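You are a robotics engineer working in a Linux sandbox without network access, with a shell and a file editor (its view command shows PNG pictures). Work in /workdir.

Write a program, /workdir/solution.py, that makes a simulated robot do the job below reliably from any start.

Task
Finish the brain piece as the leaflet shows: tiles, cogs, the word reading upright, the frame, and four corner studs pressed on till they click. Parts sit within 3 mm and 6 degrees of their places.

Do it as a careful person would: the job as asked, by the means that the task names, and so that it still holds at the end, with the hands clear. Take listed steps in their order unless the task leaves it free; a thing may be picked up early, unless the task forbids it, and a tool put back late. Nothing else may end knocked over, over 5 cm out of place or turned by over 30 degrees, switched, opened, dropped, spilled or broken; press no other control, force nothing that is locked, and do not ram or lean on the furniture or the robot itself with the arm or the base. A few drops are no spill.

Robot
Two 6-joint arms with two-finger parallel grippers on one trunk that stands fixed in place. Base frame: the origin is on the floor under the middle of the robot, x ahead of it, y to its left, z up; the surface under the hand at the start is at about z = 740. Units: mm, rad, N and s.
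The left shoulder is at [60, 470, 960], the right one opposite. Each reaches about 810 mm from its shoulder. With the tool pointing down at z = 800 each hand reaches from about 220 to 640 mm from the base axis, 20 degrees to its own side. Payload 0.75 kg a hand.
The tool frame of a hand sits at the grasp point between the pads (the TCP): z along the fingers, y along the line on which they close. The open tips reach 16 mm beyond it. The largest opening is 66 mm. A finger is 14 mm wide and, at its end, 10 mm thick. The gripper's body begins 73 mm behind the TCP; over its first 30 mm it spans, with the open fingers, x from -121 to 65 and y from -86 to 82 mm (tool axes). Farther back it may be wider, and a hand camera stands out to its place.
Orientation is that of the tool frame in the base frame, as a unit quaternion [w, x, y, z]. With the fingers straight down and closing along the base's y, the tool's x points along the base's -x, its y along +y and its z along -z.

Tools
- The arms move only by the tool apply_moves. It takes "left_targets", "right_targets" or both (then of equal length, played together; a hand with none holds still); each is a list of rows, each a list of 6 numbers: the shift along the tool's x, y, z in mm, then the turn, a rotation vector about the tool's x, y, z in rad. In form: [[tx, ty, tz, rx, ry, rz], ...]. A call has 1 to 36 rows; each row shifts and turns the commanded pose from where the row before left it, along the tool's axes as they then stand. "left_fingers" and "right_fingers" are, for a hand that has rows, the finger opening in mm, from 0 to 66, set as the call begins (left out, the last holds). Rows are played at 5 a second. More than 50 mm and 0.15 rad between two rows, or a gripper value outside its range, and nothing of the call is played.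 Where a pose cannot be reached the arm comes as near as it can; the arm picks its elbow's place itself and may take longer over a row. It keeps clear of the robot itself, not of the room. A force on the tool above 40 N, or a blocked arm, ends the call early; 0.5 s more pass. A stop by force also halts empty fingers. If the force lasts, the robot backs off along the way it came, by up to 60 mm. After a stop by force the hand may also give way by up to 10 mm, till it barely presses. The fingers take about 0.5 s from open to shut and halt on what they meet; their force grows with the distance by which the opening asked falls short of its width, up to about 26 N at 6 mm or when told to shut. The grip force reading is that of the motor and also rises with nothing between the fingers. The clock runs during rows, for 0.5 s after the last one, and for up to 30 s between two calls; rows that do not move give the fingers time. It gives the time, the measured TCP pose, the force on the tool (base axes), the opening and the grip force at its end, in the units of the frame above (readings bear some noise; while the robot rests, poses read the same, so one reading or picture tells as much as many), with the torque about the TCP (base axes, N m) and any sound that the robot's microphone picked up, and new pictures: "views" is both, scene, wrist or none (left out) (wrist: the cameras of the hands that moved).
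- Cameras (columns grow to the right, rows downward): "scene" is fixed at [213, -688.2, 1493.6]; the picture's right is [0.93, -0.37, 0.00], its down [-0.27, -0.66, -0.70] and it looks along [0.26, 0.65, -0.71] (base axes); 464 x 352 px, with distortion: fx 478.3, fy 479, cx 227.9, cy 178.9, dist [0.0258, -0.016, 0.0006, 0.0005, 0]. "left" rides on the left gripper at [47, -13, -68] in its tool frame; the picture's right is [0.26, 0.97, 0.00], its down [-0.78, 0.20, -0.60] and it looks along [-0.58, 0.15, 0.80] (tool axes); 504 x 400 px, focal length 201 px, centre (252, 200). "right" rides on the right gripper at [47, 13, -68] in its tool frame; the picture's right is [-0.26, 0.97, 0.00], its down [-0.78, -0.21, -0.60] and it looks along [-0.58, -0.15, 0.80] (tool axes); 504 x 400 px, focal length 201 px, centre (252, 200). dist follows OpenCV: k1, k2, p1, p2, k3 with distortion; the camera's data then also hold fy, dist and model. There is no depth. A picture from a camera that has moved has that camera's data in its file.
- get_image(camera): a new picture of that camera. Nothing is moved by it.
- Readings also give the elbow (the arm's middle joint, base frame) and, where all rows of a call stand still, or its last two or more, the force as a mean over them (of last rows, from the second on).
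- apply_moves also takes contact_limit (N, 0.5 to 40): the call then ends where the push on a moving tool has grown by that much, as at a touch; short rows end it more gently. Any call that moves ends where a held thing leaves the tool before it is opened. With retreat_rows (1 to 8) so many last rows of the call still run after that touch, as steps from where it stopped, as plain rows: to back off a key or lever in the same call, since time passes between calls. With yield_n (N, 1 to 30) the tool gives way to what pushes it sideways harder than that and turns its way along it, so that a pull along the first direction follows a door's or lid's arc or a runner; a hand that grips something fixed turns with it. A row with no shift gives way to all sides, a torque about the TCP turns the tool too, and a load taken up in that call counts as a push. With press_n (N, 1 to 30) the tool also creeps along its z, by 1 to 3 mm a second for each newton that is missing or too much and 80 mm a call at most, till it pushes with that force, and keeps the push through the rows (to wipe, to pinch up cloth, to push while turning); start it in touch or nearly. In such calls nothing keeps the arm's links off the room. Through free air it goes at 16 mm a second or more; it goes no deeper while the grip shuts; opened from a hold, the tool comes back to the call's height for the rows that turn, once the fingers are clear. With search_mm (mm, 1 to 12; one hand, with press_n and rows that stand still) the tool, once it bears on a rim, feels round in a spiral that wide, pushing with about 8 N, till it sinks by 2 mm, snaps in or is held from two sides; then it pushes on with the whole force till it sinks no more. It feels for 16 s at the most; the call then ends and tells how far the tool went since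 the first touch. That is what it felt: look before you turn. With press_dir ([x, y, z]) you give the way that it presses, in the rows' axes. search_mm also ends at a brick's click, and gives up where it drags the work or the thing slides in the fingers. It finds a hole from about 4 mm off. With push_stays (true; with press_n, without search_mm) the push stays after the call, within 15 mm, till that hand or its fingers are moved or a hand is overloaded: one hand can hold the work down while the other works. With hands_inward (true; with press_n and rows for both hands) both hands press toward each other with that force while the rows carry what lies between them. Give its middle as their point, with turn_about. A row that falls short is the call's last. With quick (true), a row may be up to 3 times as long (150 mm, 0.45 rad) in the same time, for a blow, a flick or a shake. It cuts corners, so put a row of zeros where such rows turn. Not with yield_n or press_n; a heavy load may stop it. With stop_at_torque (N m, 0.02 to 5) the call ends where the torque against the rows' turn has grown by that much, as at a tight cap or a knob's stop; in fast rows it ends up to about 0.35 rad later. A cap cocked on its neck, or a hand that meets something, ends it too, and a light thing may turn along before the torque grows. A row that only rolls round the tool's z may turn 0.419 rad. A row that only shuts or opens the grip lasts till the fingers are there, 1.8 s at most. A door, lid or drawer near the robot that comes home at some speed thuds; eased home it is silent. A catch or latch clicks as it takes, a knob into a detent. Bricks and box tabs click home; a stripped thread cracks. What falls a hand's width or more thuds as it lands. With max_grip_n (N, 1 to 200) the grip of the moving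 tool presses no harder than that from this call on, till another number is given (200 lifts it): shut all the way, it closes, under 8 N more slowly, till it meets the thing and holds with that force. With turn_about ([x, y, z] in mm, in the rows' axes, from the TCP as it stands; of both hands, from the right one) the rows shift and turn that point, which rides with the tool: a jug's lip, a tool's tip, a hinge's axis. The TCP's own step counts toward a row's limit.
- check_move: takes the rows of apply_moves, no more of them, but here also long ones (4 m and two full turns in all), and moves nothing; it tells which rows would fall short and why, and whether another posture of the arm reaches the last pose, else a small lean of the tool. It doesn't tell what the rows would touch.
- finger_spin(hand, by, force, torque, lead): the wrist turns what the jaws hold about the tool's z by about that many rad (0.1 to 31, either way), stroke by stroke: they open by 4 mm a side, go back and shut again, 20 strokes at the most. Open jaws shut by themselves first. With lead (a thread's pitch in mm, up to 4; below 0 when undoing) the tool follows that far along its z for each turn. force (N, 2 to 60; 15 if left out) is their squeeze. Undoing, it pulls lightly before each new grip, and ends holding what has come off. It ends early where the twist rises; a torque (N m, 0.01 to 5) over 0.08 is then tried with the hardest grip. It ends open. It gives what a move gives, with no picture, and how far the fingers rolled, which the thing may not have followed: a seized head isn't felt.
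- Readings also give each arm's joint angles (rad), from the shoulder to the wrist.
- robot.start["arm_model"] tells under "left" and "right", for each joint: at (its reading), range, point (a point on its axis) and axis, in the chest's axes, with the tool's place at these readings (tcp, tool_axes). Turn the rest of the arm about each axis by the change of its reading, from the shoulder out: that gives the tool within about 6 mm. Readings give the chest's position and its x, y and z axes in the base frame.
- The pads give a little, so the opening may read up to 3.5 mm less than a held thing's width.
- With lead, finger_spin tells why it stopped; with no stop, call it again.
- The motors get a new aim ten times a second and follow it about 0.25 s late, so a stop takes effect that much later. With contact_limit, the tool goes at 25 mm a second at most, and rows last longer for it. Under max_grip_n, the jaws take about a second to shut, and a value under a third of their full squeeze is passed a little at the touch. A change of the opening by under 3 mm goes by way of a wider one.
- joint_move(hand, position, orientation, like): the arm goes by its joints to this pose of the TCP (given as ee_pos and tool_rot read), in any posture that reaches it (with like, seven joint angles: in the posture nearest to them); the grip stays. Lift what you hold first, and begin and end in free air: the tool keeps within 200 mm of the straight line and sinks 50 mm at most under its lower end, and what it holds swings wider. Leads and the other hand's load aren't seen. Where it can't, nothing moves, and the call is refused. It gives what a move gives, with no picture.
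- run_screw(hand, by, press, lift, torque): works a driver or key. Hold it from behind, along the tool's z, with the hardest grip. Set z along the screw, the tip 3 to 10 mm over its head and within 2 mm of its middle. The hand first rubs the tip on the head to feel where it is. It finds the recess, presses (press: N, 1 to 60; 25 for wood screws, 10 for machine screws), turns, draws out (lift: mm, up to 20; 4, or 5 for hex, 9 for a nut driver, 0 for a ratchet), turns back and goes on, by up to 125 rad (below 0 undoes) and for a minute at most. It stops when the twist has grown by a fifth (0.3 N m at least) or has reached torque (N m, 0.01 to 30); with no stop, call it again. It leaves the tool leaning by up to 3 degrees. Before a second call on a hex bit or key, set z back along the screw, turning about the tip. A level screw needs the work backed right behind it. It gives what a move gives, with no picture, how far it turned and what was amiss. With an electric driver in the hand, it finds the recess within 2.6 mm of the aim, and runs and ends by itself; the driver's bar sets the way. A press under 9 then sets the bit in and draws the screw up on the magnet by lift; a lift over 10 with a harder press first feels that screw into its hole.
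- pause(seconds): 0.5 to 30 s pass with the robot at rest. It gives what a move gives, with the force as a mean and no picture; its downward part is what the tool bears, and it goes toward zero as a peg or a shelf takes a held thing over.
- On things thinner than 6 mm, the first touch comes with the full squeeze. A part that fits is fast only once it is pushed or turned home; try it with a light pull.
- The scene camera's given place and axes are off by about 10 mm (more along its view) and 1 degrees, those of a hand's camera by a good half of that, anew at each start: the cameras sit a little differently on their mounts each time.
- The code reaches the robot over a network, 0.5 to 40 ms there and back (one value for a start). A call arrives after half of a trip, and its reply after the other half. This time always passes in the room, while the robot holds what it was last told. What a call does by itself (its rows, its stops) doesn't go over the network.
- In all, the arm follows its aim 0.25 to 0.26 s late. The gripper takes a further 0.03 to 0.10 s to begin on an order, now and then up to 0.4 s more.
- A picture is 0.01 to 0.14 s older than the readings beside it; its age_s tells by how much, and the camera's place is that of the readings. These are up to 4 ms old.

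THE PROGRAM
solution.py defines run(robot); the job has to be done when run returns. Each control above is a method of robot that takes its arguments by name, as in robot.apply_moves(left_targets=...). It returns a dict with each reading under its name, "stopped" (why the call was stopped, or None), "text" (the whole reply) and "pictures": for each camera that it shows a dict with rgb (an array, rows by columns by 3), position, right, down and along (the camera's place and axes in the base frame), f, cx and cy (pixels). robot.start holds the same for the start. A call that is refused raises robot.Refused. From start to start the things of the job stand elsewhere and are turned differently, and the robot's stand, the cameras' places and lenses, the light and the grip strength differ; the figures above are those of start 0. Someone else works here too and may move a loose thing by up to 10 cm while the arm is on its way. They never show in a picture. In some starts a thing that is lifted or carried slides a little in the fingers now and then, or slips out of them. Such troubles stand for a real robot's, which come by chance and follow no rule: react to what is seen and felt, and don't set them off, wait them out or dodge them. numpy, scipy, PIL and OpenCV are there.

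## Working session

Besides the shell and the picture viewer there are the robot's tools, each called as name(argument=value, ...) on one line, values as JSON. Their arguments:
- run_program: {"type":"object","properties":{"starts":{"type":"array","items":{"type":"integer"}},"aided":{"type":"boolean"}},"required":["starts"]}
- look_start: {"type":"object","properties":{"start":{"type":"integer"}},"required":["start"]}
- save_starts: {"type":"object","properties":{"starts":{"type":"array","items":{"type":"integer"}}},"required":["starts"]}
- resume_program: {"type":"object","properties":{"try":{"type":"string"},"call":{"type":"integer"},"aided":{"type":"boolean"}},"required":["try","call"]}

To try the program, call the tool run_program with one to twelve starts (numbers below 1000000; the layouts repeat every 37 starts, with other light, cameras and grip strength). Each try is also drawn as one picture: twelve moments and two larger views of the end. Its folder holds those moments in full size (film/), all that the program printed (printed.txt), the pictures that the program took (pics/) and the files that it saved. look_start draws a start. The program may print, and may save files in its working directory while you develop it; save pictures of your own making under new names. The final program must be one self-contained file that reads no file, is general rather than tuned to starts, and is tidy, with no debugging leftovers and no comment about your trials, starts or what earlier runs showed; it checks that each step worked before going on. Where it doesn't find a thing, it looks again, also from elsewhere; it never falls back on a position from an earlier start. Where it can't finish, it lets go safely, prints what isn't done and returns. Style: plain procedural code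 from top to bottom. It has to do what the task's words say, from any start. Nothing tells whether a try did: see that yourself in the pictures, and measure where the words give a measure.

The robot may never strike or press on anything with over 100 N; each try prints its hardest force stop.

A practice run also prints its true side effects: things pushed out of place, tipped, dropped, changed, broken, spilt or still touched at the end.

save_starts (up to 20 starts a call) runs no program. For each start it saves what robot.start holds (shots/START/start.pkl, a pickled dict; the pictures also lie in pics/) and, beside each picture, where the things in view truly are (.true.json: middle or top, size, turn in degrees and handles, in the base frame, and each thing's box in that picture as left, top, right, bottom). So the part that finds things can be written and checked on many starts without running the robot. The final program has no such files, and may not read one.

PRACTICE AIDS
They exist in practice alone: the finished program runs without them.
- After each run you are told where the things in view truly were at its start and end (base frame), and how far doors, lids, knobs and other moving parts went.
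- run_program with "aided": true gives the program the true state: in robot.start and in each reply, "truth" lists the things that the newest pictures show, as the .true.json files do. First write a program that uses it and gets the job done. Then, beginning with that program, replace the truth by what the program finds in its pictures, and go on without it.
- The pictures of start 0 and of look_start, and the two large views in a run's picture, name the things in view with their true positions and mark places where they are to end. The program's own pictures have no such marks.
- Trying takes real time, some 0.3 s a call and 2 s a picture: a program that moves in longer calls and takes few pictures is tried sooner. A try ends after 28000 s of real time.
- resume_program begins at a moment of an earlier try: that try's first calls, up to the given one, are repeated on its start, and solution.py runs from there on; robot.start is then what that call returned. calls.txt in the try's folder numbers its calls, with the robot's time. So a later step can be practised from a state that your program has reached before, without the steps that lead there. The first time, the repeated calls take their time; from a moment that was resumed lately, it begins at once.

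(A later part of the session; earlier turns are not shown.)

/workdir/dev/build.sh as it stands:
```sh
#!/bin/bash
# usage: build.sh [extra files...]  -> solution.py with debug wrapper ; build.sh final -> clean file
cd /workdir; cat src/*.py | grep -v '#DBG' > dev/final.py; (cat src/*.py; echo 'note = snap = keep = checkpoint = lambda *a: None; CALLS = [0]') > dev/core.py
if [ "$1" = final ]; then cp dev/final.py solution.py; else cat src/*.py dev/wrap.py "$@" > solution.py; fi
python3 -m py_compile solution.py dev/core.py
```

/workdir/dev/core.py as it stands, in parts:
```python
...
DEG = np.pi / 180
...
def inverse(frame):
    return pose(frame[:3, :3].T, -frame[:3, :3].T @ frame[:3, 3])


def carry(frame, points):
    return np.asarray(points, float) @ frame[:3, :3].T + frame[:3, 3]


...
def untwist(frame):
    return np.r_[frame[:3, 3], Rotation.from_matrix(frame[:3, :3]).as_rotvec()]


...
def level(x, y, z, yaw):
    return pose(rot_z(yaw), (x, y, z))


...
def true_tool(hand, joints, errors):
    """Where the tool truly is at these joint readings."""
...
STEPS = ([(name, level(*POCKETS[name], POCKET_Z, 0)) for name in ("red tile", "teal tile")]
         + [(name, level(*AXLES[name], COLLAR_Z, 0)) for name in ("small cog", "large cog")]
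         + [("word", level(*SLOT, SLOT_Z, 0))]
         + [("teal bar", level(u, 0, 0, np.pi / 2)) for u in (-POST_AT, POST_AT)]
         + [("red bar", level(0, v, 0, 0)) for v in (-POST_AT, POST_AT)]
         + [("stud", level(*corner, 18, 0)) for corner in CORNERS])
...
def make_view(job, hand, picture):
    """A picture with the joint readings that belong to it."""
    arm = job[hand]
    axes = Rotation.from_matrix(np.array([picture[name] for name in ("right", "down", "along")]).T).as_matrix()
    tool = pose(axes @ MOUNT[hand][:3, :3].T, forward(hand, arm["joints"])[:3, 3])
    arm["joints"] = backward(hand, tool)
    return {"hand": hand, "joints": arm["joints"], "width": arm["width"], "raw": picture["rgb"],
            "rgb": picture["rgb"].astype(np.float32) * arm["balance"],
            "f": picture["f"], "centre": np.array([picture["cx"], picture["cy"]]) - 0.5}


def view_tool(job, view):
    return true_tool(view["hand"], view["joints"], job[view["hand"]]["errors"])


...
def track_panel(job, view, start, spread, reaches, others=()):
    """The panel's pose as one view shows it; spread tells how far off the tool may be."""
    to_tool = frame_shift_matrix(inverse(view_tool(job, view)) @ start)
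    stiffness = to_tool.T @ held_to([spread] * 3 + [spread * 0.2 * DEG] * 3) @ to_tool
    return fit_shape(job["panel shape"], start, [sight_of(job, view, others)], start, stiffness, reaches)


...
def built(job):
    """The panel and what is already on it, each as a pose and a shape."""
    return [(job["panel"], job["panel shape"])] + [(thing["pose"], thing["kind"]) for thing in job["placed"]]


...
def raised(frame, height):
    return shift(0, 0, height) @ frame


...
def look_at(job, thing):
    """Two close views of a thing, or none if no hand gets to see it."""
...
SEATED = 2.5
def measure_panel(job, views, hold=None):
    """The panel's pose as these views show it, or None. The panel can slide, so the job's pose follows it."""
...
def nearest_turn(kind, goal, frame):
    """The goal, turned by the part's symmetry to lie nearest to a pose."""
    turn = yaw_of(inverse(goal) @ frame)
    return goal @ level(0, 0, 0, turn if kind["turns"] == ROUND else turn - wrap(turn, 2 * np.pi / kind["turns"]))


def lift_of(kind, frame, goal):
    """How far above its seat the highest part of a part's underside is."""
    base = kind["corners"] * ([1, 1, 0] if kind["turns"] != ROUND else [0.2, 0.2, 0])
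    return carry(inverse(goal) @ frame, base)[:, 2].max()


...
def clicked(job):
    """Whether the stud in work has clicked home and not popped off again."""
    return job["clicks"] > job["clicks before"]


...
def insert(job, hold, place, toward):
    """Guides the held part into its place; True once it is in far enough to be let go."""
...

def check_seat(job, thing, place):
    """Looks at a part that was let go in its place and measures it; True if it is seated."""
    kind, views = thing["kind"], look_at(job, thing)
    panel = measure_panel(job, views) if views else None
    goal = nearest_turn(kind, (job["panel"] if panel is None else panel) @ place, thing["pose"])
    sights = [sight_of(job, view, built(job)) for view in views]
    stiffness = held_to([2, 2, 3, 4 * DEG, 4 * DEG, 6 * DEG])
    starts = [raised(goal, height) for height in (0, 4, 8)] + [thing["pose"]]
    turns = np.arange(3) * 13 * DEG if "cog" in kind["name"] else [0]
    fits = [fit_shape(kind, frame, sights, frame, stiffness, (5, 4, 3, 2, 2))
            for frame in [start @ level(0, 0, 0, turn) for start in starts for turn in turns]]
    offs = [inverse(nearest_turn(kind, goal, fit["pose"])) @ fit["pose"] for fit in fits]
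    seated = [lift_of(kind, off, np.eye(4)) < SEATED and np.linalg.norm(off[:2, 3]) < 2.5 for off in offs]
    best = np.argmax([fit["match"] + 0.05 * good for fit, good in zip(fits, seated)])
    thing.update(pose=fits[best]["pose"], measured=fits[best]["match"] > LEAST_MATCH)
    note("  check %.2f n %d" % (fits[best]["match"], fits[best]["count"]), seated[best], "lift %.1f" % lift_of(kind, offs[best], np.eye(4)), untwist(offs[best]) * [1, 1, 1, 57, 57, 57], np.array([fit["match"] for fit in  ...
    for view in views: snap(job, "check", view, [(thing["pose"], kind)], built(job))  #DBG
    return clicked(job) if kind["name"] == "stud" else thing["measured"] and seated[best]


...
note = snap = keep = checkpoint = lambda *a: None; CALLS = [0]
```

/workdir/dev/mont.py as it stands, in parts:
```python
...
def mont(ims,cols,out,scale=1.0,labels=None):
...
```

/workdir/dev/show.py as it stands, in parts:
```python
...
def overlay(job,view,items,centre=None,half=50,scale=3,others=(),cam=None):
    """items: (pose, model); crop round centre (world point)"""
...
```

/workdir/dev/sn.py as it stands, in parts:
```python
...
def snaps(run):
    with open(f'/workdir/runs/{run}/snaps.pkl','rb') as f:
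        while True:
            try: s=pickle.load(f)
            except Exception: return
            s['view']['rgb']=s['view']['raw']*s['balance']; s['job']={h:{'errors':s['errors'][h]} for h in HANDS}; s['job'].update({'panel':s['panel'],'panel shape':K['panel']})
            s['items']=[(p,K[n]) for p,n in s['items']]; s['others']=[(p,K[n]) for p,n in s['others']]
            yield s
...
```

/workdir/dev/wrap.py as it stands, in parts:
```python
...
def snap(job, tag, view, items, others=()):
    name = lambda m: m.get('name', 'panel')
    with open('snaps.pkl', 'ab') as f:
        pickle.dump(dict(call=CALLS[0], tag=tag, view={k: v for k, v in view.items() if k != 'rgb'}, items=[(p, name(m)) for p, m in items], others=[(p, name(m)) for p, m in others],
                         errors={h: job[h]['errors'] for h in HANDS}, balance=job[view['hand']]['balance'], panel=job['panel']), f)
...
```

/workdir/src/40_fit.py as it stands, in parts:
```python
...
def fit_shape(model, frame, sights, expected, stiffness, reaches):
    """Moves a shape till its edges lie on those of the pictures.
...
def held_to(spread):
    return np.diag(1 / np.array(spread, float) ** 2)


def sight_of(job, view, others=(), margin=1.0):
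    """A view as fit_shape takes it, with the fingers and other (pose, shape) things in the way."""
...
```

View /workdir/dev/a.png

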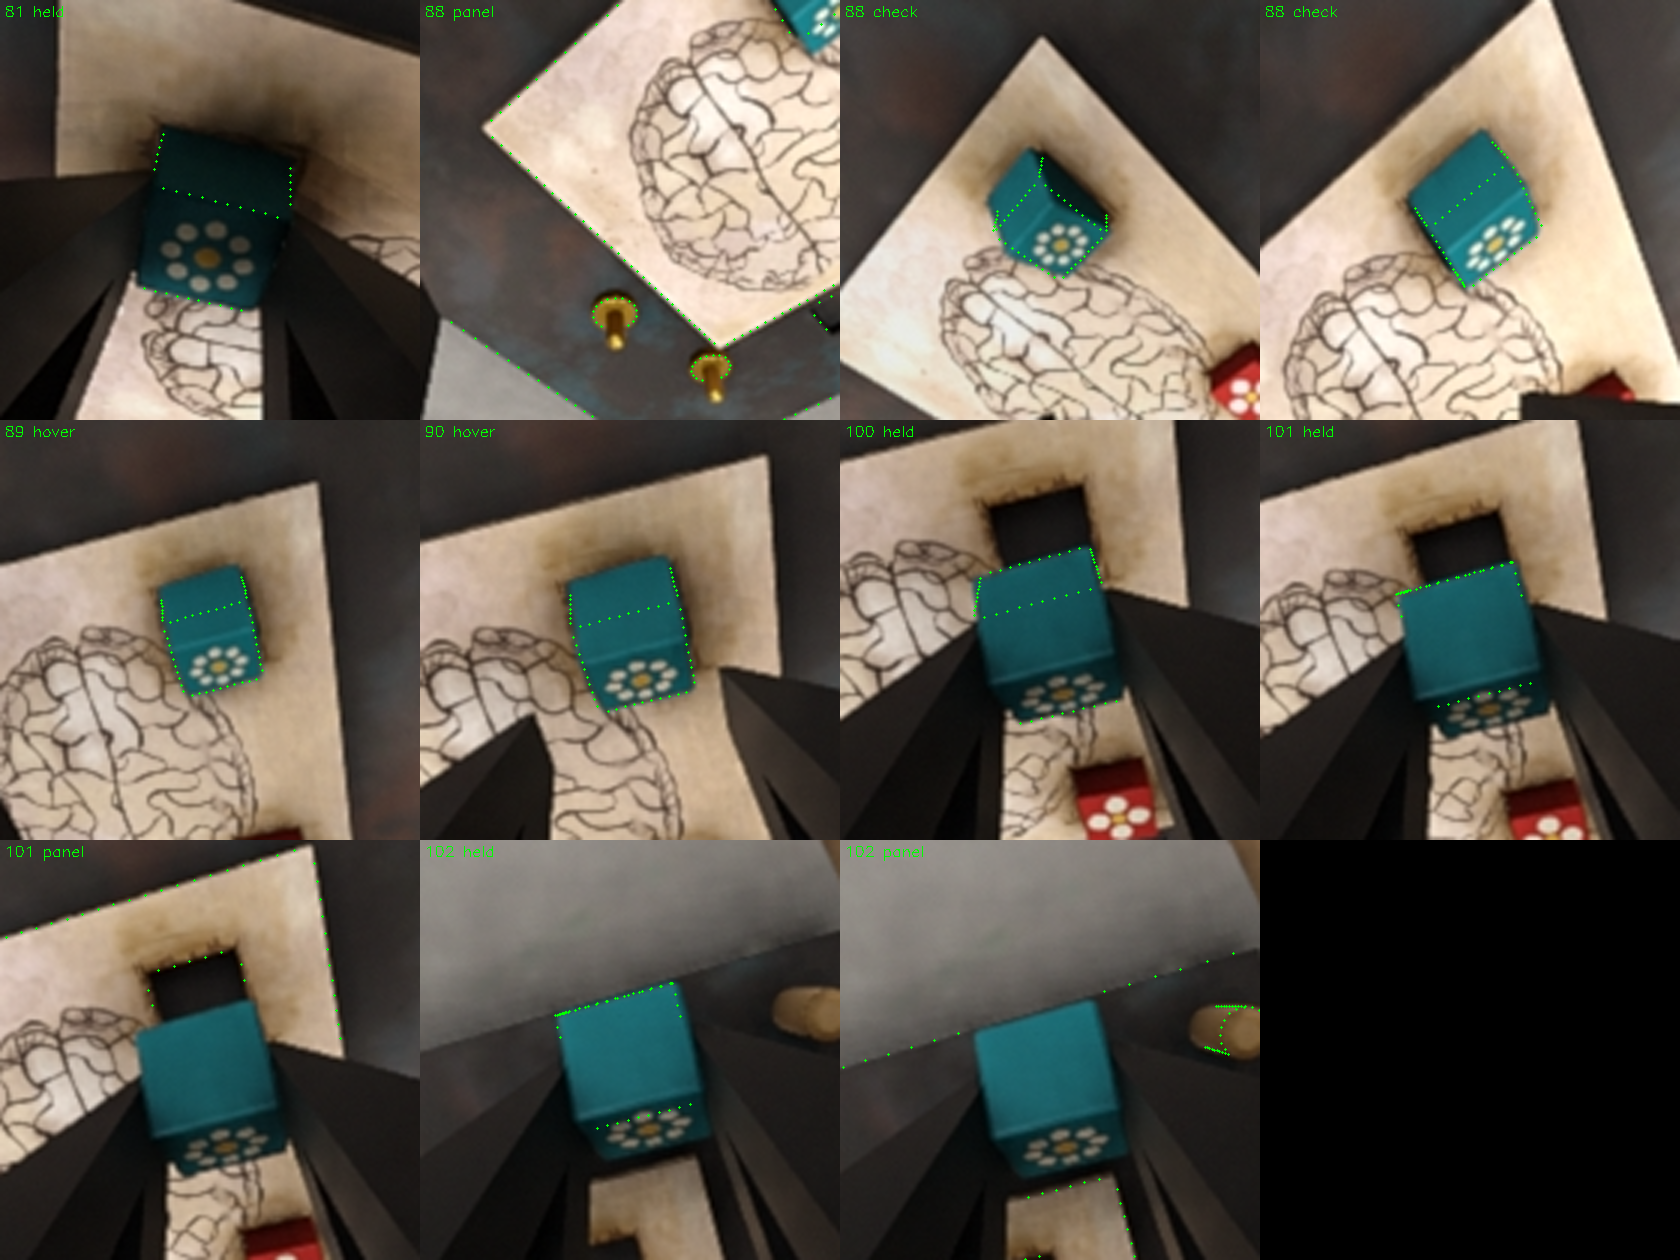

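```bash
cd /workdir; f(){ echo "=== $1"; grep -v '    lower\|    feel\|travel' runs/016_start$1/notes.txt | awk -F'|' -v a=$2 -v b=$3 '$1>=a && $1<=b' | cut -c1-170; }; f 3 560 600; f 0 290 420; f 9 255 320
```

```text
=== 3
561|903|1068   held 0.82 n 101 w 22.7 [ 0.03 -0.64  0.08] [-0.34 -0.06 -0.65]
561|903|1068   left 0.8 tilt 1.3 [-1.54  0.73  0.31]
566|912|1080   panel slid? 0.67 -> 0.66
566|912|1080   panel 0.67 n 339 [-0.13 -0.11 -0.24] [-0.   -0.09 -0.08] [466.5    0.93]
566|912|1080   check 0.89 n 228 True lift 0.5 [-0.65  0.19  0.   -0.14 -0.28  0.02] [0.89 0.89 0.89 0.88]
566|912|1080 STEP 6 teal bar
570|926|1091   inspect teal bar True 0.79 [471.68 385.78 751.15] tilt 180 yaw 12 False
570|926|1094   plan left final False gap 5 rough False tip 0 lean 40 30 reach 553 530 [478.82 384.   855.67]
571|934|1100   hover 0.53 n 71 [-0.01 -0.18  2.38] [-0.12  0.21 -0.16]
572|935|1102   hover 0.54 n 81 [-0.09  0.23  0.23] [-0.    0.44 -0.01]
580|942|1108   closed w 23.0 of 24.0 [-0.48  0.24  0.48] 23.2
581|943|1111   slid? 0.40 -> 0.42
581|943|1111   held 0.40 n 80 w 23.0 [ 0.11 -0.74  0.16] [-0.72  0.07 -0.47]
583|953|1120   slid? 0.38 -> 0.40
583|953|1120   held 0.38 n 80 w 23.0 [ 0.01  0.26 -0.02] [0.25 0.01 0.17]
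593|965|1140   inspect teal bar False 0.25 [464.99 383.79 753.79] tilt 180 yaw 180 False
593|965|1140   SETBACK 1
=== 0
299|477|605   held 0.81 n 84 w 22.8 [-0.08 -0.15 -0.05] [-0.03 -0.    0.22]
299|477|605   left 20.4 tilt 0.9 [ 0.04  0.92 19.34]
310|486|619   held 0.87 n 81 w 22.8 [ 0.11 -0.17 -0.02] [-0.06  0.02 -0.16]
310|486|619   left 2.3 tilt 0.8 [ 1.02 -0.01  1.32]
315|496|629   panel 0.76 n 795 [-0.22 -1.12  0.72] [-0.2   0.09 -0.03] [458.47 -53.99]
315|496|629   check 0.59 n 335 False lift 8.7 [ 0.72  1.47  4.87  0.24  2.17 -1.1 ] [0.58 0.58 0.59 0.58]
315|496|629   SETBACK 1
315|496|630   plan left final True gap 5 rough False tip 0 lean 8 10 reach 557 551 [432.2   34.34 780.52]
316|501|634   hover 0.70 n 96 [ 0.57 -2.1  -2.93] [ 0.12 -0.56  1.32]
317|503|636   hover 0.77 n 96 [ 0.76  0.53 -1.67] [-0.46 -1.18  0.07]
326|510|644   closed w 22.7 of 24.0 [2.76 1.49 3.75] 26.3
327|512|647   held 0.84 n 85 w 22.8 [-0.05 -0.71  0.25] [-0.36 -0.14  0.59]
328|515|652   held 0.90 n 85 w 22.8 [-0.15  0.08 -0.01] [0.04 0.05 0.16]
328|515|652   panel 1.00 n 31 [ 1.04 -1.07  0.04] [-0.03  0.   -0.02] [459.44 -55.07]
339|524|663   held 0.83 n 85 w 22.8 [ 0.12 -0.15 -0.12] [-0.04  0.    0.14]
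339|524|663   left 19.8 tilt 0.5 [-0.1   0.91 19.09]
351|533|676   held 0.89 n 82 w 22.8 [-0.21 -0.31 -0.06] [-0.15  0.14 -0.12]
351|533|676   left 0.4 tilt 0.5 [ 1.42 -0.23  0.27]
356|543|687   panel 0.78 n 772 [-0.52  0.11  0.21] [-0.12 -0.11 -0.07] [458.41 -55.34]
356|543|688   check 0.51 n 327 False lift 6.9 [ 1.05  0.4   4.96 -0.14  1.1  -0.43] [0.51 0.49 0.46 0.51]
356|543|688   SETBACK 2
356|543|689   plan left final True gap 5 rough False tip 0 lean 19 20 reach 562 560 [478.82  32.38 778.91]
357|549|693   hover 0.74 n 118 [ 0.85 -0.32 -5.22] [ 0.48 -0.48  0.53]
358|551|695   hover 0.62 n 110 [ 0.73  0.27 -0.19] [0.06 0.22 0.04]
366|558|701   closed w 22.8 of 24.0 [-0.91 -0.12 -0.97] 26.7
367|559|703   held 0.62 n 108 w 22.8 [-0.39  0.08 -0.19] [-0.67  0.16 -0.29]
368|562|706   held 0.63 n 106 w 22.8 [-0.16  0.42 -0.15] [-0.43 -0.   -0.42]
368|562|706   panel 0.97 n 127 [-0.22  1.02  0.48] [0.05 0.07 0.28] [458.66 -54.34]
380|572|717   held 0.67 n 108 w 22.8 [-0.12 -0.38  0.08] [0.39 0.04 0.18]
380|572|717   left 21.4 tilt 1.2 [ 0.16 -0.08 19.39]
392|581|731   held 0.59 n 91 w 22.8 [0.1  0.02 0.01] [-0.12  0.01  0.2 ]
392|581|731   left 2.3 tilt 1.2 [ 1.67 -1.08  0.11]
397|593|741   panel 0.80 n 779 [ 0.63 -1.22  0.37] [-0.14 -0.06 -0.2 ] [458.5  -55.92]
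397|593|742   check 0.44 n 333 False lift 5.6 [ 1.62  0.6   4.91 -0.07  0.4  -0.19] [0.44 0.4  0.36 0.44]
397|593|742   SETBACK 3
399|598|753   inspect teal bar True 0.58 [460.71  32.35 768.68] tilt 1 yaw -1 False
399|598|754   plan left final True gap 5 rough False tip 0 lean 19 20 reach 569 566 [486.8   31.72 778.91]
400|608|760   hover 0.72 n 116 [ 0.93 -0.4  -4.17] [ 0.11 -0.49  0.71]
401|610|762   hover 0.72 n 111 [0.76 0.23 0.25] [0.12 0.15 0.01]
409|616|768   closed w 22.7 of 24.0 [ 1.37 -0.17 -0.23] 25.8
410|618|770   held 0.53 n 113 w 22.7 [-0.16  0.21 -0.09] [ 0.15  0.11 -0.4 ]
411|621|774   held 0.62 n 113 w 22.7 [-0.    0.34 -0.07] [-0.24 -0.02 -0.31]
411|621|774   panel 0.95 n 126 [0.67 0.24 0.49] [0.02 0.05 0.12] [459.38 -55.68]
=== 9
257|408|578   held 0.88 n 85 w 14.8 [0.12 0.31 0.03] [0.   0.06 0.11]
257|408|578   left 3.4 tilt 1.3 [0.23 1.79 2.67]
259|412|589   held 0.88 n 85 w 14.8 [ 0.06  0.02 -0.04] [-0.04  0.01  0.1 ]
259|412|589   left 3.3 tilt 1.3 [1.   1.86 2.57]
262|417|597   held 0.75 n 117 w 14.8 [-0.42  0.43  0.05] [-0.8   0.16  0.49]
262|417|597   panel slid? 0.45 -> 0.95
262|417|597   panel 0.95 n 50 [ 2.86 -3.52 -0.66] [ 0.1   0.11 -0.3 ] [455.44   0.56]
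273|427|609   held 0.84 n 89 w 14.8 [-0.15 -0.15  0.11] [ 0.95 -0.12 -0.76]
273|427|609   left 6.7 tilt 1.6 [-0.18  0.11  6.19]
275|431|617   held 0.83 n 89 w 14.8 [-0.07  0.06  0.04] [ 0.08 -0.02 -0.15]
275|431|617   left 7.0 tilt 1.8 [1.57 1.06 6.3 ]
279|436|626   held 0.84 n 89 w 14.8 [ 0.04 -0.05  0.02] [-0.02 -0.01 -0.02]
279|436|626   left 7.0 tilt 1.4 [1.53 1.07 6.48]
282|441|635   held 0.85 n 89 w 14.8 [ 0.   -0.3   0.02] [-0.04 -0.01 -0.04]
282|441|635   left 7.1 tilt 1.3 [1.37 1.42 6.46]
287|447|646   held 0.86 n 87 w 14.8 [ 0.08 -0.1   0.01] [-0.06  0.03  0.1 ]
287|447|646   left 4.8 tilt 1.1 [-0.11  1.06  4.32]
289|451|654   held 0.88 n 87 w 14.8 [ 0.01  0.28 -0.11] [0.02 0.01 0.05]
289|451|654   left 4.4 tilt 1.2 [1.76 2.05 4.02]
292|460|664   held 0.75 n 118 w 14.8 [-0.3   0.03  0.44] [-0.23 -0.01  0.37]
301|468|672   SETBACK 1
303|473|680   inspect word True 0.88 [400.81 165.71 753.37] tilt 0 yaw -30 False
303|473|681   plan left final True gap 5 rough False tip 0 lean 10 10 reach 424 568 [397.39 -21.94 776.22]
304|477|685   hover 0.87 n 174 [ 0.63  0.51 -0.47] [ 2.45 -0.35 -0.15]
305|478|687   hover 0.85 n 174 [-0.23 -0.36 -0.12] [-1.77  0.07  0.06]
314|486|692   closed w 14.9 of 16.0 [ 0.46 -1.69 -0.83] 33.3
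315|488|695   held 0.81 n 107 w 14.9 [ 0.68 -1.2  -0.12] [-1.04  0.21 -0.04]
316|492|700   held 0.87 n 107 w 14.9 [-0.08  0.43 -0.05] [ 0.27 -0.05 -0.59]
316|492|702   panel slid? 0.51 -> 0.97
316|492|702   panel 0.97 n 63 [ 3.11 -4.79 -0.68] [0.14 0.15 0.48] [458.48  -3.6 ]
317|496|706   held 0.85 n 106 w 14.9 [-0.32  0.   -0.08] [-0.02  0.02  0.17]
317|496|706   panel 0.98 n 66 [-0.09 -0.22 -0.62] [0.11 0.07 0.04] [458.47  -3.71]
```

```bash
cd /workdir; cat dev/sn.py; python3 dev/sn.py 016_start0 356 357 check,hover 250 1.2 3
```

```text
"""sn.py run call_from call_to [tags] [half] [scale] [cols]"""
import sys,pickle; sys.path.insert(0,'/workdir/dev'); from show import *
K=part_kinds(); K['panel']=panel_shape()
def snaps(run):
    with open(f'/workdir/runs/{run}/snaps.pkl','rb') as f:
        while True:
            try: s=pickle.load(f)
            except Exception: return
            s['view']['rgb']=s['view']['raw']*s['balance']; s['job']={h:{'errors':s['errors'][h]} for h in HANDS}; s['job'].update({'panel':s['panel'],'panel shape':K['panel']})
            s['items']=[(p,K[n]) for p,n in s['items']]; s['others']=[(p,K[n]) for p,n in s['others']]
            yield s
if __name__=='__main__':
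    a=sys.argv; tags=a[4].split(',') if len(a)>4 and a[4]!='all' else None; half=int(a[5]) if len(a)>5 else 70; scale=float(a[6]) if len(a)>6 else 2; cols=int(a[7]) if len(a)>7 else 5
    ims=[];lab=[]
    for run in a[1].split(','):
      for s in snaps(run):
        if int(a[2])<=s['call']<=int(a[3]) and (not tags or s['tag'] in tags):
            f,m=s['items'][0]; c=carry(f,[0,0,8]) if 'name' in m else carry(view_tool(s['job'],s['view']),[5,0,25])
            ims.append(overlay(s['job'],s['view'],s['items'],c if half else None,half,scale,s['others'])); lab.append(f"{s['call']} {s['tag']}")
    mont(ims[:40],cols,'/workdir/dev/a.png',1,lab); print(len(ims))
3
```

View /workdir/dev/a.png

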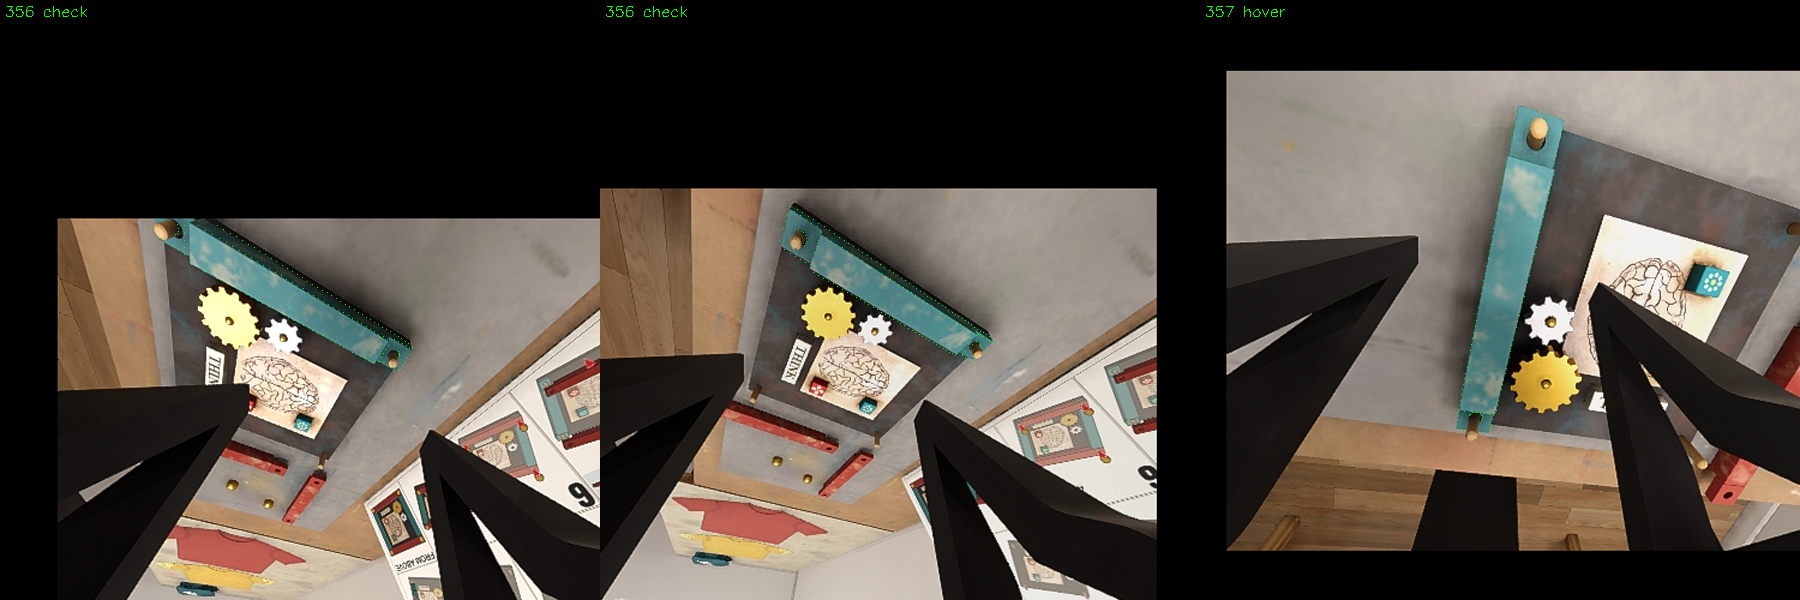

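```bash
cd /workdir; sed -n 120,230p src/40_fit.py; cat > dev/k3.py <<'E'
import sys; sys.path.insert(0,'dev'); from sn import *
run,call=sys.argv[1],int(sys.argv[2])
S=[s for s in snaps(run) if s['call']==call and s['tag']=='check']
job=S[0]['job']; f,kind=S[0]['items'][0]
n=len(S[0]['others'])-1
goal=nearest_turn(kind,job['panel']@STEPS[n][1],f)
sights=[sight_of(job,s['view'],s['others']) for s in S]
for st in ([2,2,3,4*DEG,4*DEG,6*DEG],[.5,.5,.3,.2*DEG,.2*DEG,.5*DEG]):
  for re in ((5,4,3,2,2),(3,2,2),(2,)):
    fit=fit_shape(kind,goal,sights,goal,held_to(st),re); print(st[0],re,'%.2f'%fit['match'],np.round(untwist(inverse(goal)@fit['pose'])*[1,1,1,57,57,57],1))
ims=[overlay(job,s['view'],[(p,kind)],carry(goal,[0,0,8]),120,3.5,s['others']) for p in (goal,f) for s in S]
mont(ims,2,'dev/a.png',1)
E
python3 dev/k3.py 016_start0 356
```

```text
def fit_shape(model, frame, sights, expected, stiffness, reaches):
    """Moves a shape till its edges lie on those of the pictures.

    Each sight is a view, its camera's pose, the solids in the way and their margin. The stiffness
    (an inverse covariance, in the shape's axes) holds the shape to its expected pose.
    """
    result = {"pose": frame, "information": np.zeros((6, 6)), "match": 0.0, "count": 0}
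    for reach in reaches:
        found = []
        for view, camera, blocks, margin in sights:
            edges = visible_edges(view, model, inverse(camera) @ frame, blocks, margin)
            if len(edges["index"]):
                offset, sure = find_edges(view, edges, reach)
                found.append((view, inverse(camera), edges["index"], edges["normal"],
                              edges["pixel"] + offset[:, None] * edges["normal"], sure))
        if not found:
            return dict(result, match=0.0, count=0)
        sure = np.concatenate([item[5] for item in found])
        for _ in range(3):
            slopes, misses = [], []
            for view, to_camera, index, normal, target, _ in found:
                in_camera, local = to_camera @ frame, model["point"][index]
                points = carry(in_camera, local)
                misses.append(((target - project(view, points)) * normal).sum(1))
                pull = np.c_[normal, -(normal * points[:, :2]).sum(1) / points[:, 2]] * view["f"] / points[:, 2:]
                pull = pull @ in_camera[:3, :3]
                slopes.append(np.c_[pull, np.cross(local, pull)])
            slopes, misses = np.vstack(slopes), np.concatenate(misses)
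            weight = sure / (1 + (misses / (0.22 * reach)) ** 2) / (0.2 * reach) ** 2
            weight *= min(1, 80 / len(sure))
            information = slopes.T @ (weight[:, None] * slopes)
            pulled = slopes.T @ (weight * misses) + stiffness @ untwist(inverse(frame) @ expected)
            frame = frame @ twist(np.linalg.solve(information + stiffness, pulled))
        along = model["along"][np.concatenate([item[2] for item in found])] @ frame[:2, :3].T
        result = {"pose": frame, "information": information, "count": len(sure),
                  "match": overall_match(np.minimum(sure / 0.4, 1) * np.exp(-0.5 * (misses / 0.7) ** 2), along)}
    return result


def held_to(spread):
    return np.diag(1 / np.array(spread, float) ** 2)


def sight_of(job, view, others=(), margin=1.0):
    """A view as fit_shape takes it, with the fingers and other (pose, shape) things in the way."""
    camera = view_camera(job, view)
    to_camera = inverse(camera_mount(view["hand"], job[view["hand"]]["errors"]))
    blocks = [moved_solid(to_camera, planes) for planes in finger_solids(view["width"])]
    for frame, model in others:
        blocks += [moved_solid(inverse(camera) @ frame, planes) for planes in model["solids"]]
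    return view, camera, blocks, margin


def edge_votes(model, frame, shifts, sight, gradients):
    """How well a shape's outline lies on a picture's edges after each of many shifts."""
    view, camera, blocks, margin = sight
    edges = visible_edges(view, model, inverse(camera) @ frame, blocks, margin)
    if not len(edges["index"]):
        return np.zeros(len(shifts)), 0
    at = project(view, edges["point"] + (shifts @ camera[:3, :3])[:, None]).astype(np.float32)
    across = sum(cv2.remap(gradient, at, None, cv2.INTER_LINEAR) * edges["normal"][:, axis, None]
                 for axis, gradient in enumerate(gradients))
    slope = np.linalg.norm(across, axis=2)
    return (slope / (slope + 12)).sum(1), len(edges["index"])


def locate(model, frames, shifts, sights, stiffness, tries=3):
    """The best fit of a shape, begun from the likeliest of many turns and shifts."""
    smooth = [cv2.GaussianBlur(sight[0]["rgb"], (0, 0), 1.0) for sight in sights]
    gradients = [[cv2.Sobel(picture, -1, *axis, scale=1 / 8) for axis in ((1, 0), (0, 1))] for picture in smooth]
    starts = []
    for frame in frames:
        votes, counts = zip(*(edge_votes(model, frame, shifts, *pair) for pair in zip(sights, gradients)))
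        votes = sum(votes) / (sum(counts) + 5)
        starts.append((votes.max(), shift(*shifts[np.argmax(votes)]) @ frame))
    fits = [fit_shape(model, frame, sights, frame, stiffness, (4, 3, 3, 2, 2))
            for _, frame in sorted(starts, key=lambda start: -start[0])[:tries]]
    return max(fits, key=lambda fit: fit["match"])


def shift_grid(reach, step, heights=(0,)):
    steps = np.arange(-reach, reach + 0.01, step)
    return np.array([(x, y, z) for x in steps for y in steps for z in heights], float)


def mark_match(kind, frame, sights):
    """How well a part's mark shows where this pose puts it, or None if no view faces it."""
    scores = []
    for view, camera, blocks, margin in sights:
        in_camera = inverse(camera) @ frame
        points = carry(in_camera, kind["mark"]["point"])
        shown = in_picture(view, points) & ~hidden(np.zeros(3), points, blocks, margin)
        if -unit(points.mean(0)) @ in_camera[:3, :3] @ kind["mark"]["face"] > 0.22 and shown.mean() > 0.7:
            at = project(view, points[None, shown]).astype(np.float32)
            shades = cv2.remap(view["rgb"], at, None, cv2.INTER_LINEAR)[0].mean(1)
            shades, wanted = (values - values.mean() for values in (shades / shades.mean(), kind["mark"]["shade"][shown]))
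            scores.append(shades @ unit(wanted) / np.sqrt(shades @ shades + 0.01 * len(shades)))
    return max(scores, default=None)


2 (5, 4, 3, 2, 2) 0.52 [ 0.9  0.5  5.2 -0.2  1.3 -0.5]
2 (3, 2, 2) 0.53 [ 0.9 -0.   1.8  0.4  0.4 -0. ]
2 (2,) 0.52 [ 0.7 -0.4 -0.5  1.1  0.2  0.1]
0.5 (5, 4, 3, 2, 2) 0.55 [ 0.5 -0.6  0.1  0.1  0.   0.1]
0.5 (3, 2, 2) 0.54 [ 0.5 -0.6  0.1  0.1  0.   0.1]
0.5 (2,) 0.49 [ 0.4 -0.5 -0.1  0.1  0.   0.1]
```

View /workdir/dev/a.png

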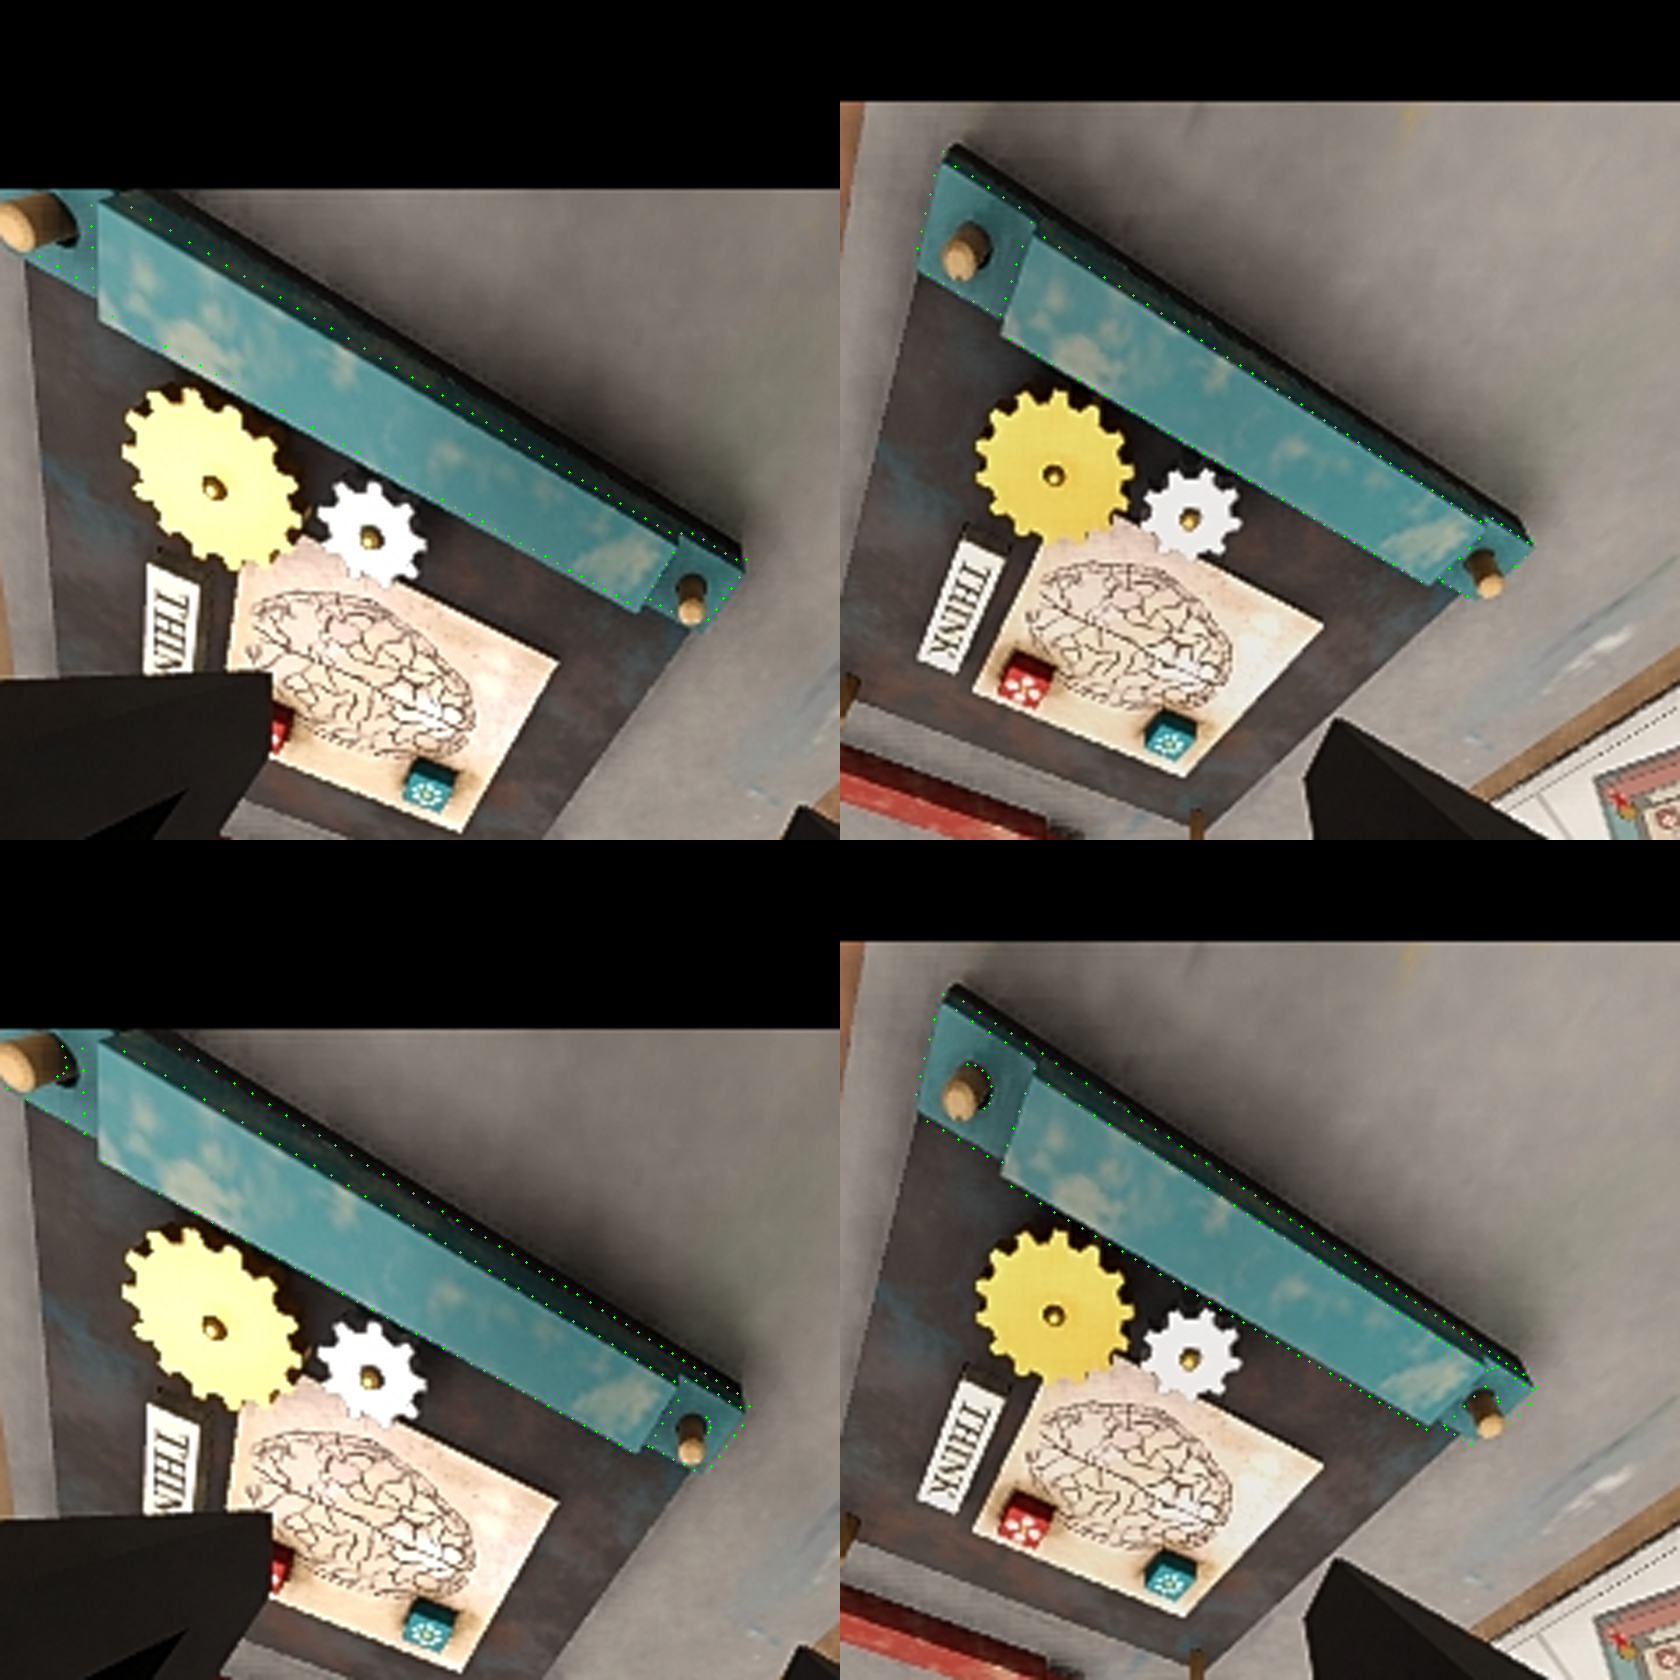

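```bash
cd /workdir; cp -r src dev/src_v2; cat > dev/e3.py <<'E'
import sys; sys.path.insert(0,'dev'); from sub import sub
sub('src/40_fit.py',
('''"rgb": picture["rgb"].astype(np.float32) * arm["balance"],
''','''"rgb": picture["rgb"].astype(np.float32) * arm["balance"], "correction": np.eye(4),
'''),
('''    return true_tool(view["hand"], view["joints"], job[view["hand"]]["errors"])''',
 '''    return view["correction"] @ true_tool(view["hand"], view["joints"], job[view["hand"]]["errors"])'''))
s=open('src/75_hand.py').read()
a=s.index('def check_seat')
s=s[:a]+'''def measure_seat(job, thing, goal, views):
    """Measures a part on the panel, in views that are placed by the panel itself; True if it is seated."""
    kind = thing["kind"]
    for view in views:
        fit = track_panel(job, view, job["panel"], 2, (5, 4, 3, 2, 2), built(job)[1:] + [(goal, kind)])
        if fit["match"] > 0.55:
            view["correction"] = job["panel"] @ inverse(fit["pose"])
    sights = [sight_of(job, view, built(job)) for view in views]
    snug, slack = held_to([0.7, 0.7, 0.4, 0.3 * DEG, 0.3 * DEG, 3 * DEG]), held_to([2, 2, 3, 4 * DEG, 4 * DEG, 6 * DEG])
    starts = [(goal, snug), (thing["pose"], slack)] + [(raised(goal, height), slack) for height in (0, 4, 8)]
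    turns = [level(0, 0, 0, turn * DEG) for turn in ((0, 13, 26) if "cog" in kind["name"] else (0,))]
    fits = [fit_shape(kind, start @ turn, sights, start @ turn, stiffness, (5, 4, 3, 2, 2))
            for (start, stiffness), turn in product(starts, turns)]
    offs = [inverse(nearest_turn(kind, goal, fit["pose"])) @ fit["pose"] for fit in fits]
    seated = [lift_of(kind, off, np.eye(4)) < SEATED and np.linalg.norm(off[:2, 3]) < 2.5 for off in offs]
    best = np.argmax([fit["match"] + 0.04 * good for fit, good in zip(fits, seated)])
    thing.update(pose=fits[best]["pose"], measured=fits[best]["match"] > 0.65)
    note("  check %.2f n %d" % (fits[best]["match"], fits[best]["count"]), seated[best], "lift %.1f" % lift_of(kind, offs[best], np.eye(4)), untwist(offs[best]) * [1, 1, 1, 57, 57, 57], np.array([fit["match"] for fit in fits]))  #DBG
    for view in views: snap(job, "check", view, [(thing["pose"], kind)], built(job))  #DBG
    return seated[best] and fits[best]["match"] > 0.55


def check_seat(job, thing, place):
    """Looks at a part that was let go in its place; True if it is seated."""
    views = look_at(job, thing)
    if views:
        measure_panel(job, views)
    seated = measure_seat(job, thing, nearest_turn(thing["kind"], job["panel"] @ place, thing["pose"]), views)
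    return clicked(job) if thing["kind"]["name"] == "stud" else seated


'''
open('src/75_hand.py','w').write(s)
sub('dev/sn.py',("s['view']['rgb']=","s['view'].setdefault('correction',np.eye(4)); s['view']['rgb']="))
E
python3 dev/e3.py; dev/build.sh; cat > dev/k4.py <<'E'
import sys; sys.path.insert(0,'dev'); from sn import *
import core,itertools
np.set_printoptions(suppress=True,linewidth=200,precision=2)
for run in sys.argv[1:]:
    old={l.split('|')[0]:l.split('check')[1][:32] for l in open(f'runs/{run}/notes.txt') if ' check ' in l}
    for call,S in itertools.groupby((s for s in snaps(run) if s['tag']=='check'),lambda s:s['call']):
        S=list(S); job=S[0]['job']; f,kind=S[0]['items'][0]
        job['placed']=[{'pose':p,'kind':k} for p,k in S[0]['others'][1:]]
        goal=nearest_turn(kind,job['panel']@STEPS[len(job['placed'])][1],f)
        out=[]; core.note=lambda *a: out.append(a)
        for s in S: s['view']['correction']=np.eye(4)
        ok=core.measure_seat(job,{'kind':kind,'pose':f},goal,[s['view'] for s in S])
        print(run[4:],call,kind['name'],'|',old[str(call)],'|',ok,out[0][0],out[0][2],out[0][3][:3].round(1),out[0][4][::len(out[0][4])//5],flush=True)
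E
(python3 dev/k4.py 016_start0 016_start3 016_start9 016_start28 016_start30 > dev/k4a.txt &  python3 dev/k4.py 016_start15 016_start16 016_start2 016_start7 016_start24 016_start19 > dev/k4b.txt; wait); cat dev/k4a.txt dev/k4b.txt | grep -v stud | awk '{if ($0 ~ /False/ || NR%3==0) print}' | cut -c1-170
```

```text
start0 198 small cog |  0.89 n 73 True lift 0.1 [ 0.87  | True   check 0.89 n 73 lift 0.3 [0.7 0.  0.2] [0.88 0.88 0.88 0.89 0.88]
start0 315 teal bar |  0.59 n 335 False lift 8.7 [ 0.7 | True   check 0.73 n 244 lift 1.2 [ 0.8 -0.1  0.3] [0.71 0.73 0.72 0.73 0.73]
start0 356 teal bar |  0.51 n 327 False lift 6.9 [ 1.0 | True   check 0.70 n 233 lift 1.0 [ 0.8 -0.2  0.2] [0.67 0.7  0.69 0.69 0.7 ]
start0 397 teal bar |  0.44 n 333 False lift 5.6 [ 1.6 | True   check 0.68 n 242 lift 1.4 [ 0.8 -0.2  0.3] [0.65 0.68 0.68 0.68 0.68]
start0 440 teal bar |  0.64 n 281 True lift 1.8 [ 0.61 | True   check 0.73 n 235 lift 0.8 [ 0.2 -0.5 -0.1] [0.68 0.73 0.72 0.73 0.72]
start0 588 red bar |  0.94 n 206 True lift 0.3 [ 0.46 | True   check 0.94 n 206 lift 0.2 [ 0.5  0.3 -0.2] [0.93 0.94 0.94 0.94 0.94]
start3 88 teal tile |  0.49 n 116 False lift 2.7 [-1.6 | False   check 0.60 n 123 lift 6.3 [-4.3  0.4  3. ] [0.42 0.6  0.48 0.49 0.42]
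start3 385 teal tile |  0.89 n 100 True lift 0.2 [-0.14 | True   check 0.89 n 100 lift 0.1 [-0.2  0.5  0.1] [0.89 0.87 0.87 0.89 0.46]
start3 498 word |  0.93 n 209 True lift 0.8 [ 0.01 | True   check 0.94 n 208 lift 0.8 [ 0.2 -0.4  0.6] [0.94 0.94 0.94 0.94 0.6 ]
start3 726 red bar |  0.87 n 259 True lift 0.6 [ 0.43 | True   check 0.89 n 197 lift 1.1 [ 0.4 -0.8  0.7] [0.88 0.87 0.87 0.89 0.89]
start9 92 teal tile |  0.89 n 110 True lift 0.3 [ 0.39 | True   check 0.89 n 110 lift 0.2 [ 0.3  0.5 -0. ] [0.88 0.89 0.88 0.89 0.43]
start9 336 word |  0.97 n 221 True lift 0.5 [-0.67 | True   check 0.96 n 226 lift 0.8 [-0.6  0.   0.6] [0.96 0.96 0.96 0.96 0.69]
start9 491 red bar |  0.89 n 220 True lift 0.6 [-0.51 | True   check 0.89 n 215 lift 0.2 [-0.5  0.3  0.1] [0.89 0.89 0.89 0.89 0.89]
start28 88 teal tile |  0.87 n 110 True lift 0.2 [-0.31 | True   check 0.88 n 110 lift 0.3 [-0.4  0.3  0. ] [0.87 0.87 0.87 0.88 0.41]
start28 198 word |  0.93 n 222 True lift 0.9 [ 0.57 | True   check 0.93 n 226 lift 1.3 [0.3 0.2 0.9] [0.91 0.93 0.93 0.93 0.4 ]
start28 333 red bar |  0.84 n 217 True lift 0.1 [ 0.22 | True   check 0.87 n 217 lift 0.8 [0.4 0.2 0.1] [0.86 0.86 0.87 0.86 0.87]
start30 119 teal tile |  0.91 n 101 True lift 0.6 [ 0.3  | True   check 0.87 n 100 lift 0.1 [-0.  -0.7 -0.1] [0.85 0.85 0.87 0.86 0.85]
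start30 230 word |  0.95 n 221 True lift 0.5 [-0.56 | True   check 0.95 n 223 lift 0.3 [-0.5 -0.   0.3] [0.95 0.94 0.94 0.94 0.94]
start30 385 red bar |  0.82 n 205 True lift 0.7 [-0.12 | True   check 0.84 n 216 lift 1.1 [ 0.  -0.6  0.2] [0.81 0.84 0.84 0.83 0.84]
start15 96 teal tile |  0.82 n 110 True lift 0.4 [ 0.36 | True   check 0.87 n 110 lift 0.2 [ 0.2 -0.9 -0. ] [0.86 0.87 0.87 0.87 0.42]
start15 234 word |  0.94 n 221 True lift 0.5 [0.36  | True   check 0.96 n 222 lift 0.9 [0.5 1.  0.5] [0.93 0.96 0.96 0.96 0.71]
start15 420 red bar |  0.84 n 224 True lift 1.1 [-0.15 | True   check 0.88 n 209 lift 0.6 [-0.2  0.3  0.3] [0.88 0.88 0.88 0.88 0.88]
start16 90 teal tile |  0.85 n 105 True lift 0.1 [ 0.45 | True   check 0.86 n 105 lift 0.5 [ 0.5 -0.   0.3] [0.86 0.86 0.86 0.86 0.48]
start16 249 word |  0.94 n 221 True lift 0.5 [0.06  | True   check 0.94 n 226 lift 0.7 [0.2 0.2 0.6] [0.93 0.93 0.94 0.94 0.93]
start16 413 red bar |  0.80 n 213 True lift 1.1 [-0.47 | True   check 0.85 n 210 lift 0.3 [-0.4 -0.3  0.1] [0.85 0.82 0.83 0.85 0.83]
start2 86 teal tile |  0.93 n 110 True lift 0.5 [ 0.05 | True   check 0.93 n 110 lift 0.2 [-0.1 -0.9 -0. ] [0.92 0.93 0.93 0.93 0.5 ]
start2 223 word |  0.95 n 220 True lift 1.2 [-0.39 | True   check 0.96 n 220 lift 0.7 [-0.4 -0.2  0.5] [0.96 0.96 0.96 0.96 0.64]
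start2 348 red bar |  0.86 n 214 True lift 1.2 [-0.75 | True   check 0.86 n 214 lift 1.1 [-0.7  1.   0.2] [0.84 0.81 0.84 0.86 0.82]
start7 113 red tile |  0.76 n 119 False lift 6.0 [  0. | False   check 0.80 n 119 lift 6.2 [0.9 0.4 3.3] [0.5  0.8  0.79 0.43 0.37]
start7 147 red tile |  0.83 n 105 True lift 0.2 [ 0.45 | True   check 0.85 n 105 lift 0.2 [0.4 0.7 0.1] [0.83 0.84 0.84 0.85 0.45]
start7 271 large cog |  0.72 n 112 True lift 1.2 [ 0.31 | True   check 0.74 n 112 lift 1.3 [0.5 0.3 1. ] [0.69 0.73 0.73 0.73 0.73]
start7 420 teal bar |  0.90 n 247 True lift 1.4 [ 0.83 | True   check 0.91 n 237 lift 1.2 [ 0.8 -0.4  0.3] [0.87 0.91 0.91 0.9  0.9 ]
start24 54 red tile |  0.76 n 105 True lift 0.3 [ 0.52 | True   check 0.76 n 105 lift 0.8 [ 0.4 -0.3  0.7] [0.76 0.76 0.76 0.75 0.74]
start24 162 large cog |  0.84 n 112 True lift 0.9 [ 0.36 | True   check 0.85 n 112 lift 0.9 [ 0.1 -0.7  0.8] [0.83 0.85 0.85 0.85 0.85]
start24 453 teal bar |  0.72 n 241 True lift 0.5 [ 0.45 | True   check 0.71 n 241 lift 0.4 [0.5 0.3 0.2] [0.68 0.69 0.69 0.7  0.71]
start19 52 red tile |  0.65 n 107 True lift 0.9 [ 0.09 | True   check 0.69 n 110 lift 0.4 [0.2 0.1 0.4] [0.69 0.66 0.66 0.66 0.66]
start19 184 large cog |  0.76 n 112 True lift 0.1 [ 0.3  | True   check 0.87 n 112 lift 0.6 [-0.2 -0.3  0.6] [0.87 0.87 0.87 0.87 0.37]
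start19 446 teal bar |  0.52 n 337 False lift 2.9 [-0.8 | True   check 0.66 n 295 lift 2.2 [-0.6  0.1  1.3] [0.64 0.62 0.66 0.6  0.59]
start19 577 red bar |  0.95 n 197 True lift -0.3 [-0.4 | True   check 0.96 n 194 lift -0.3 [-0.2  0.4 -1. ] [0.95 0.95 0.96 0.95 0.96]
```

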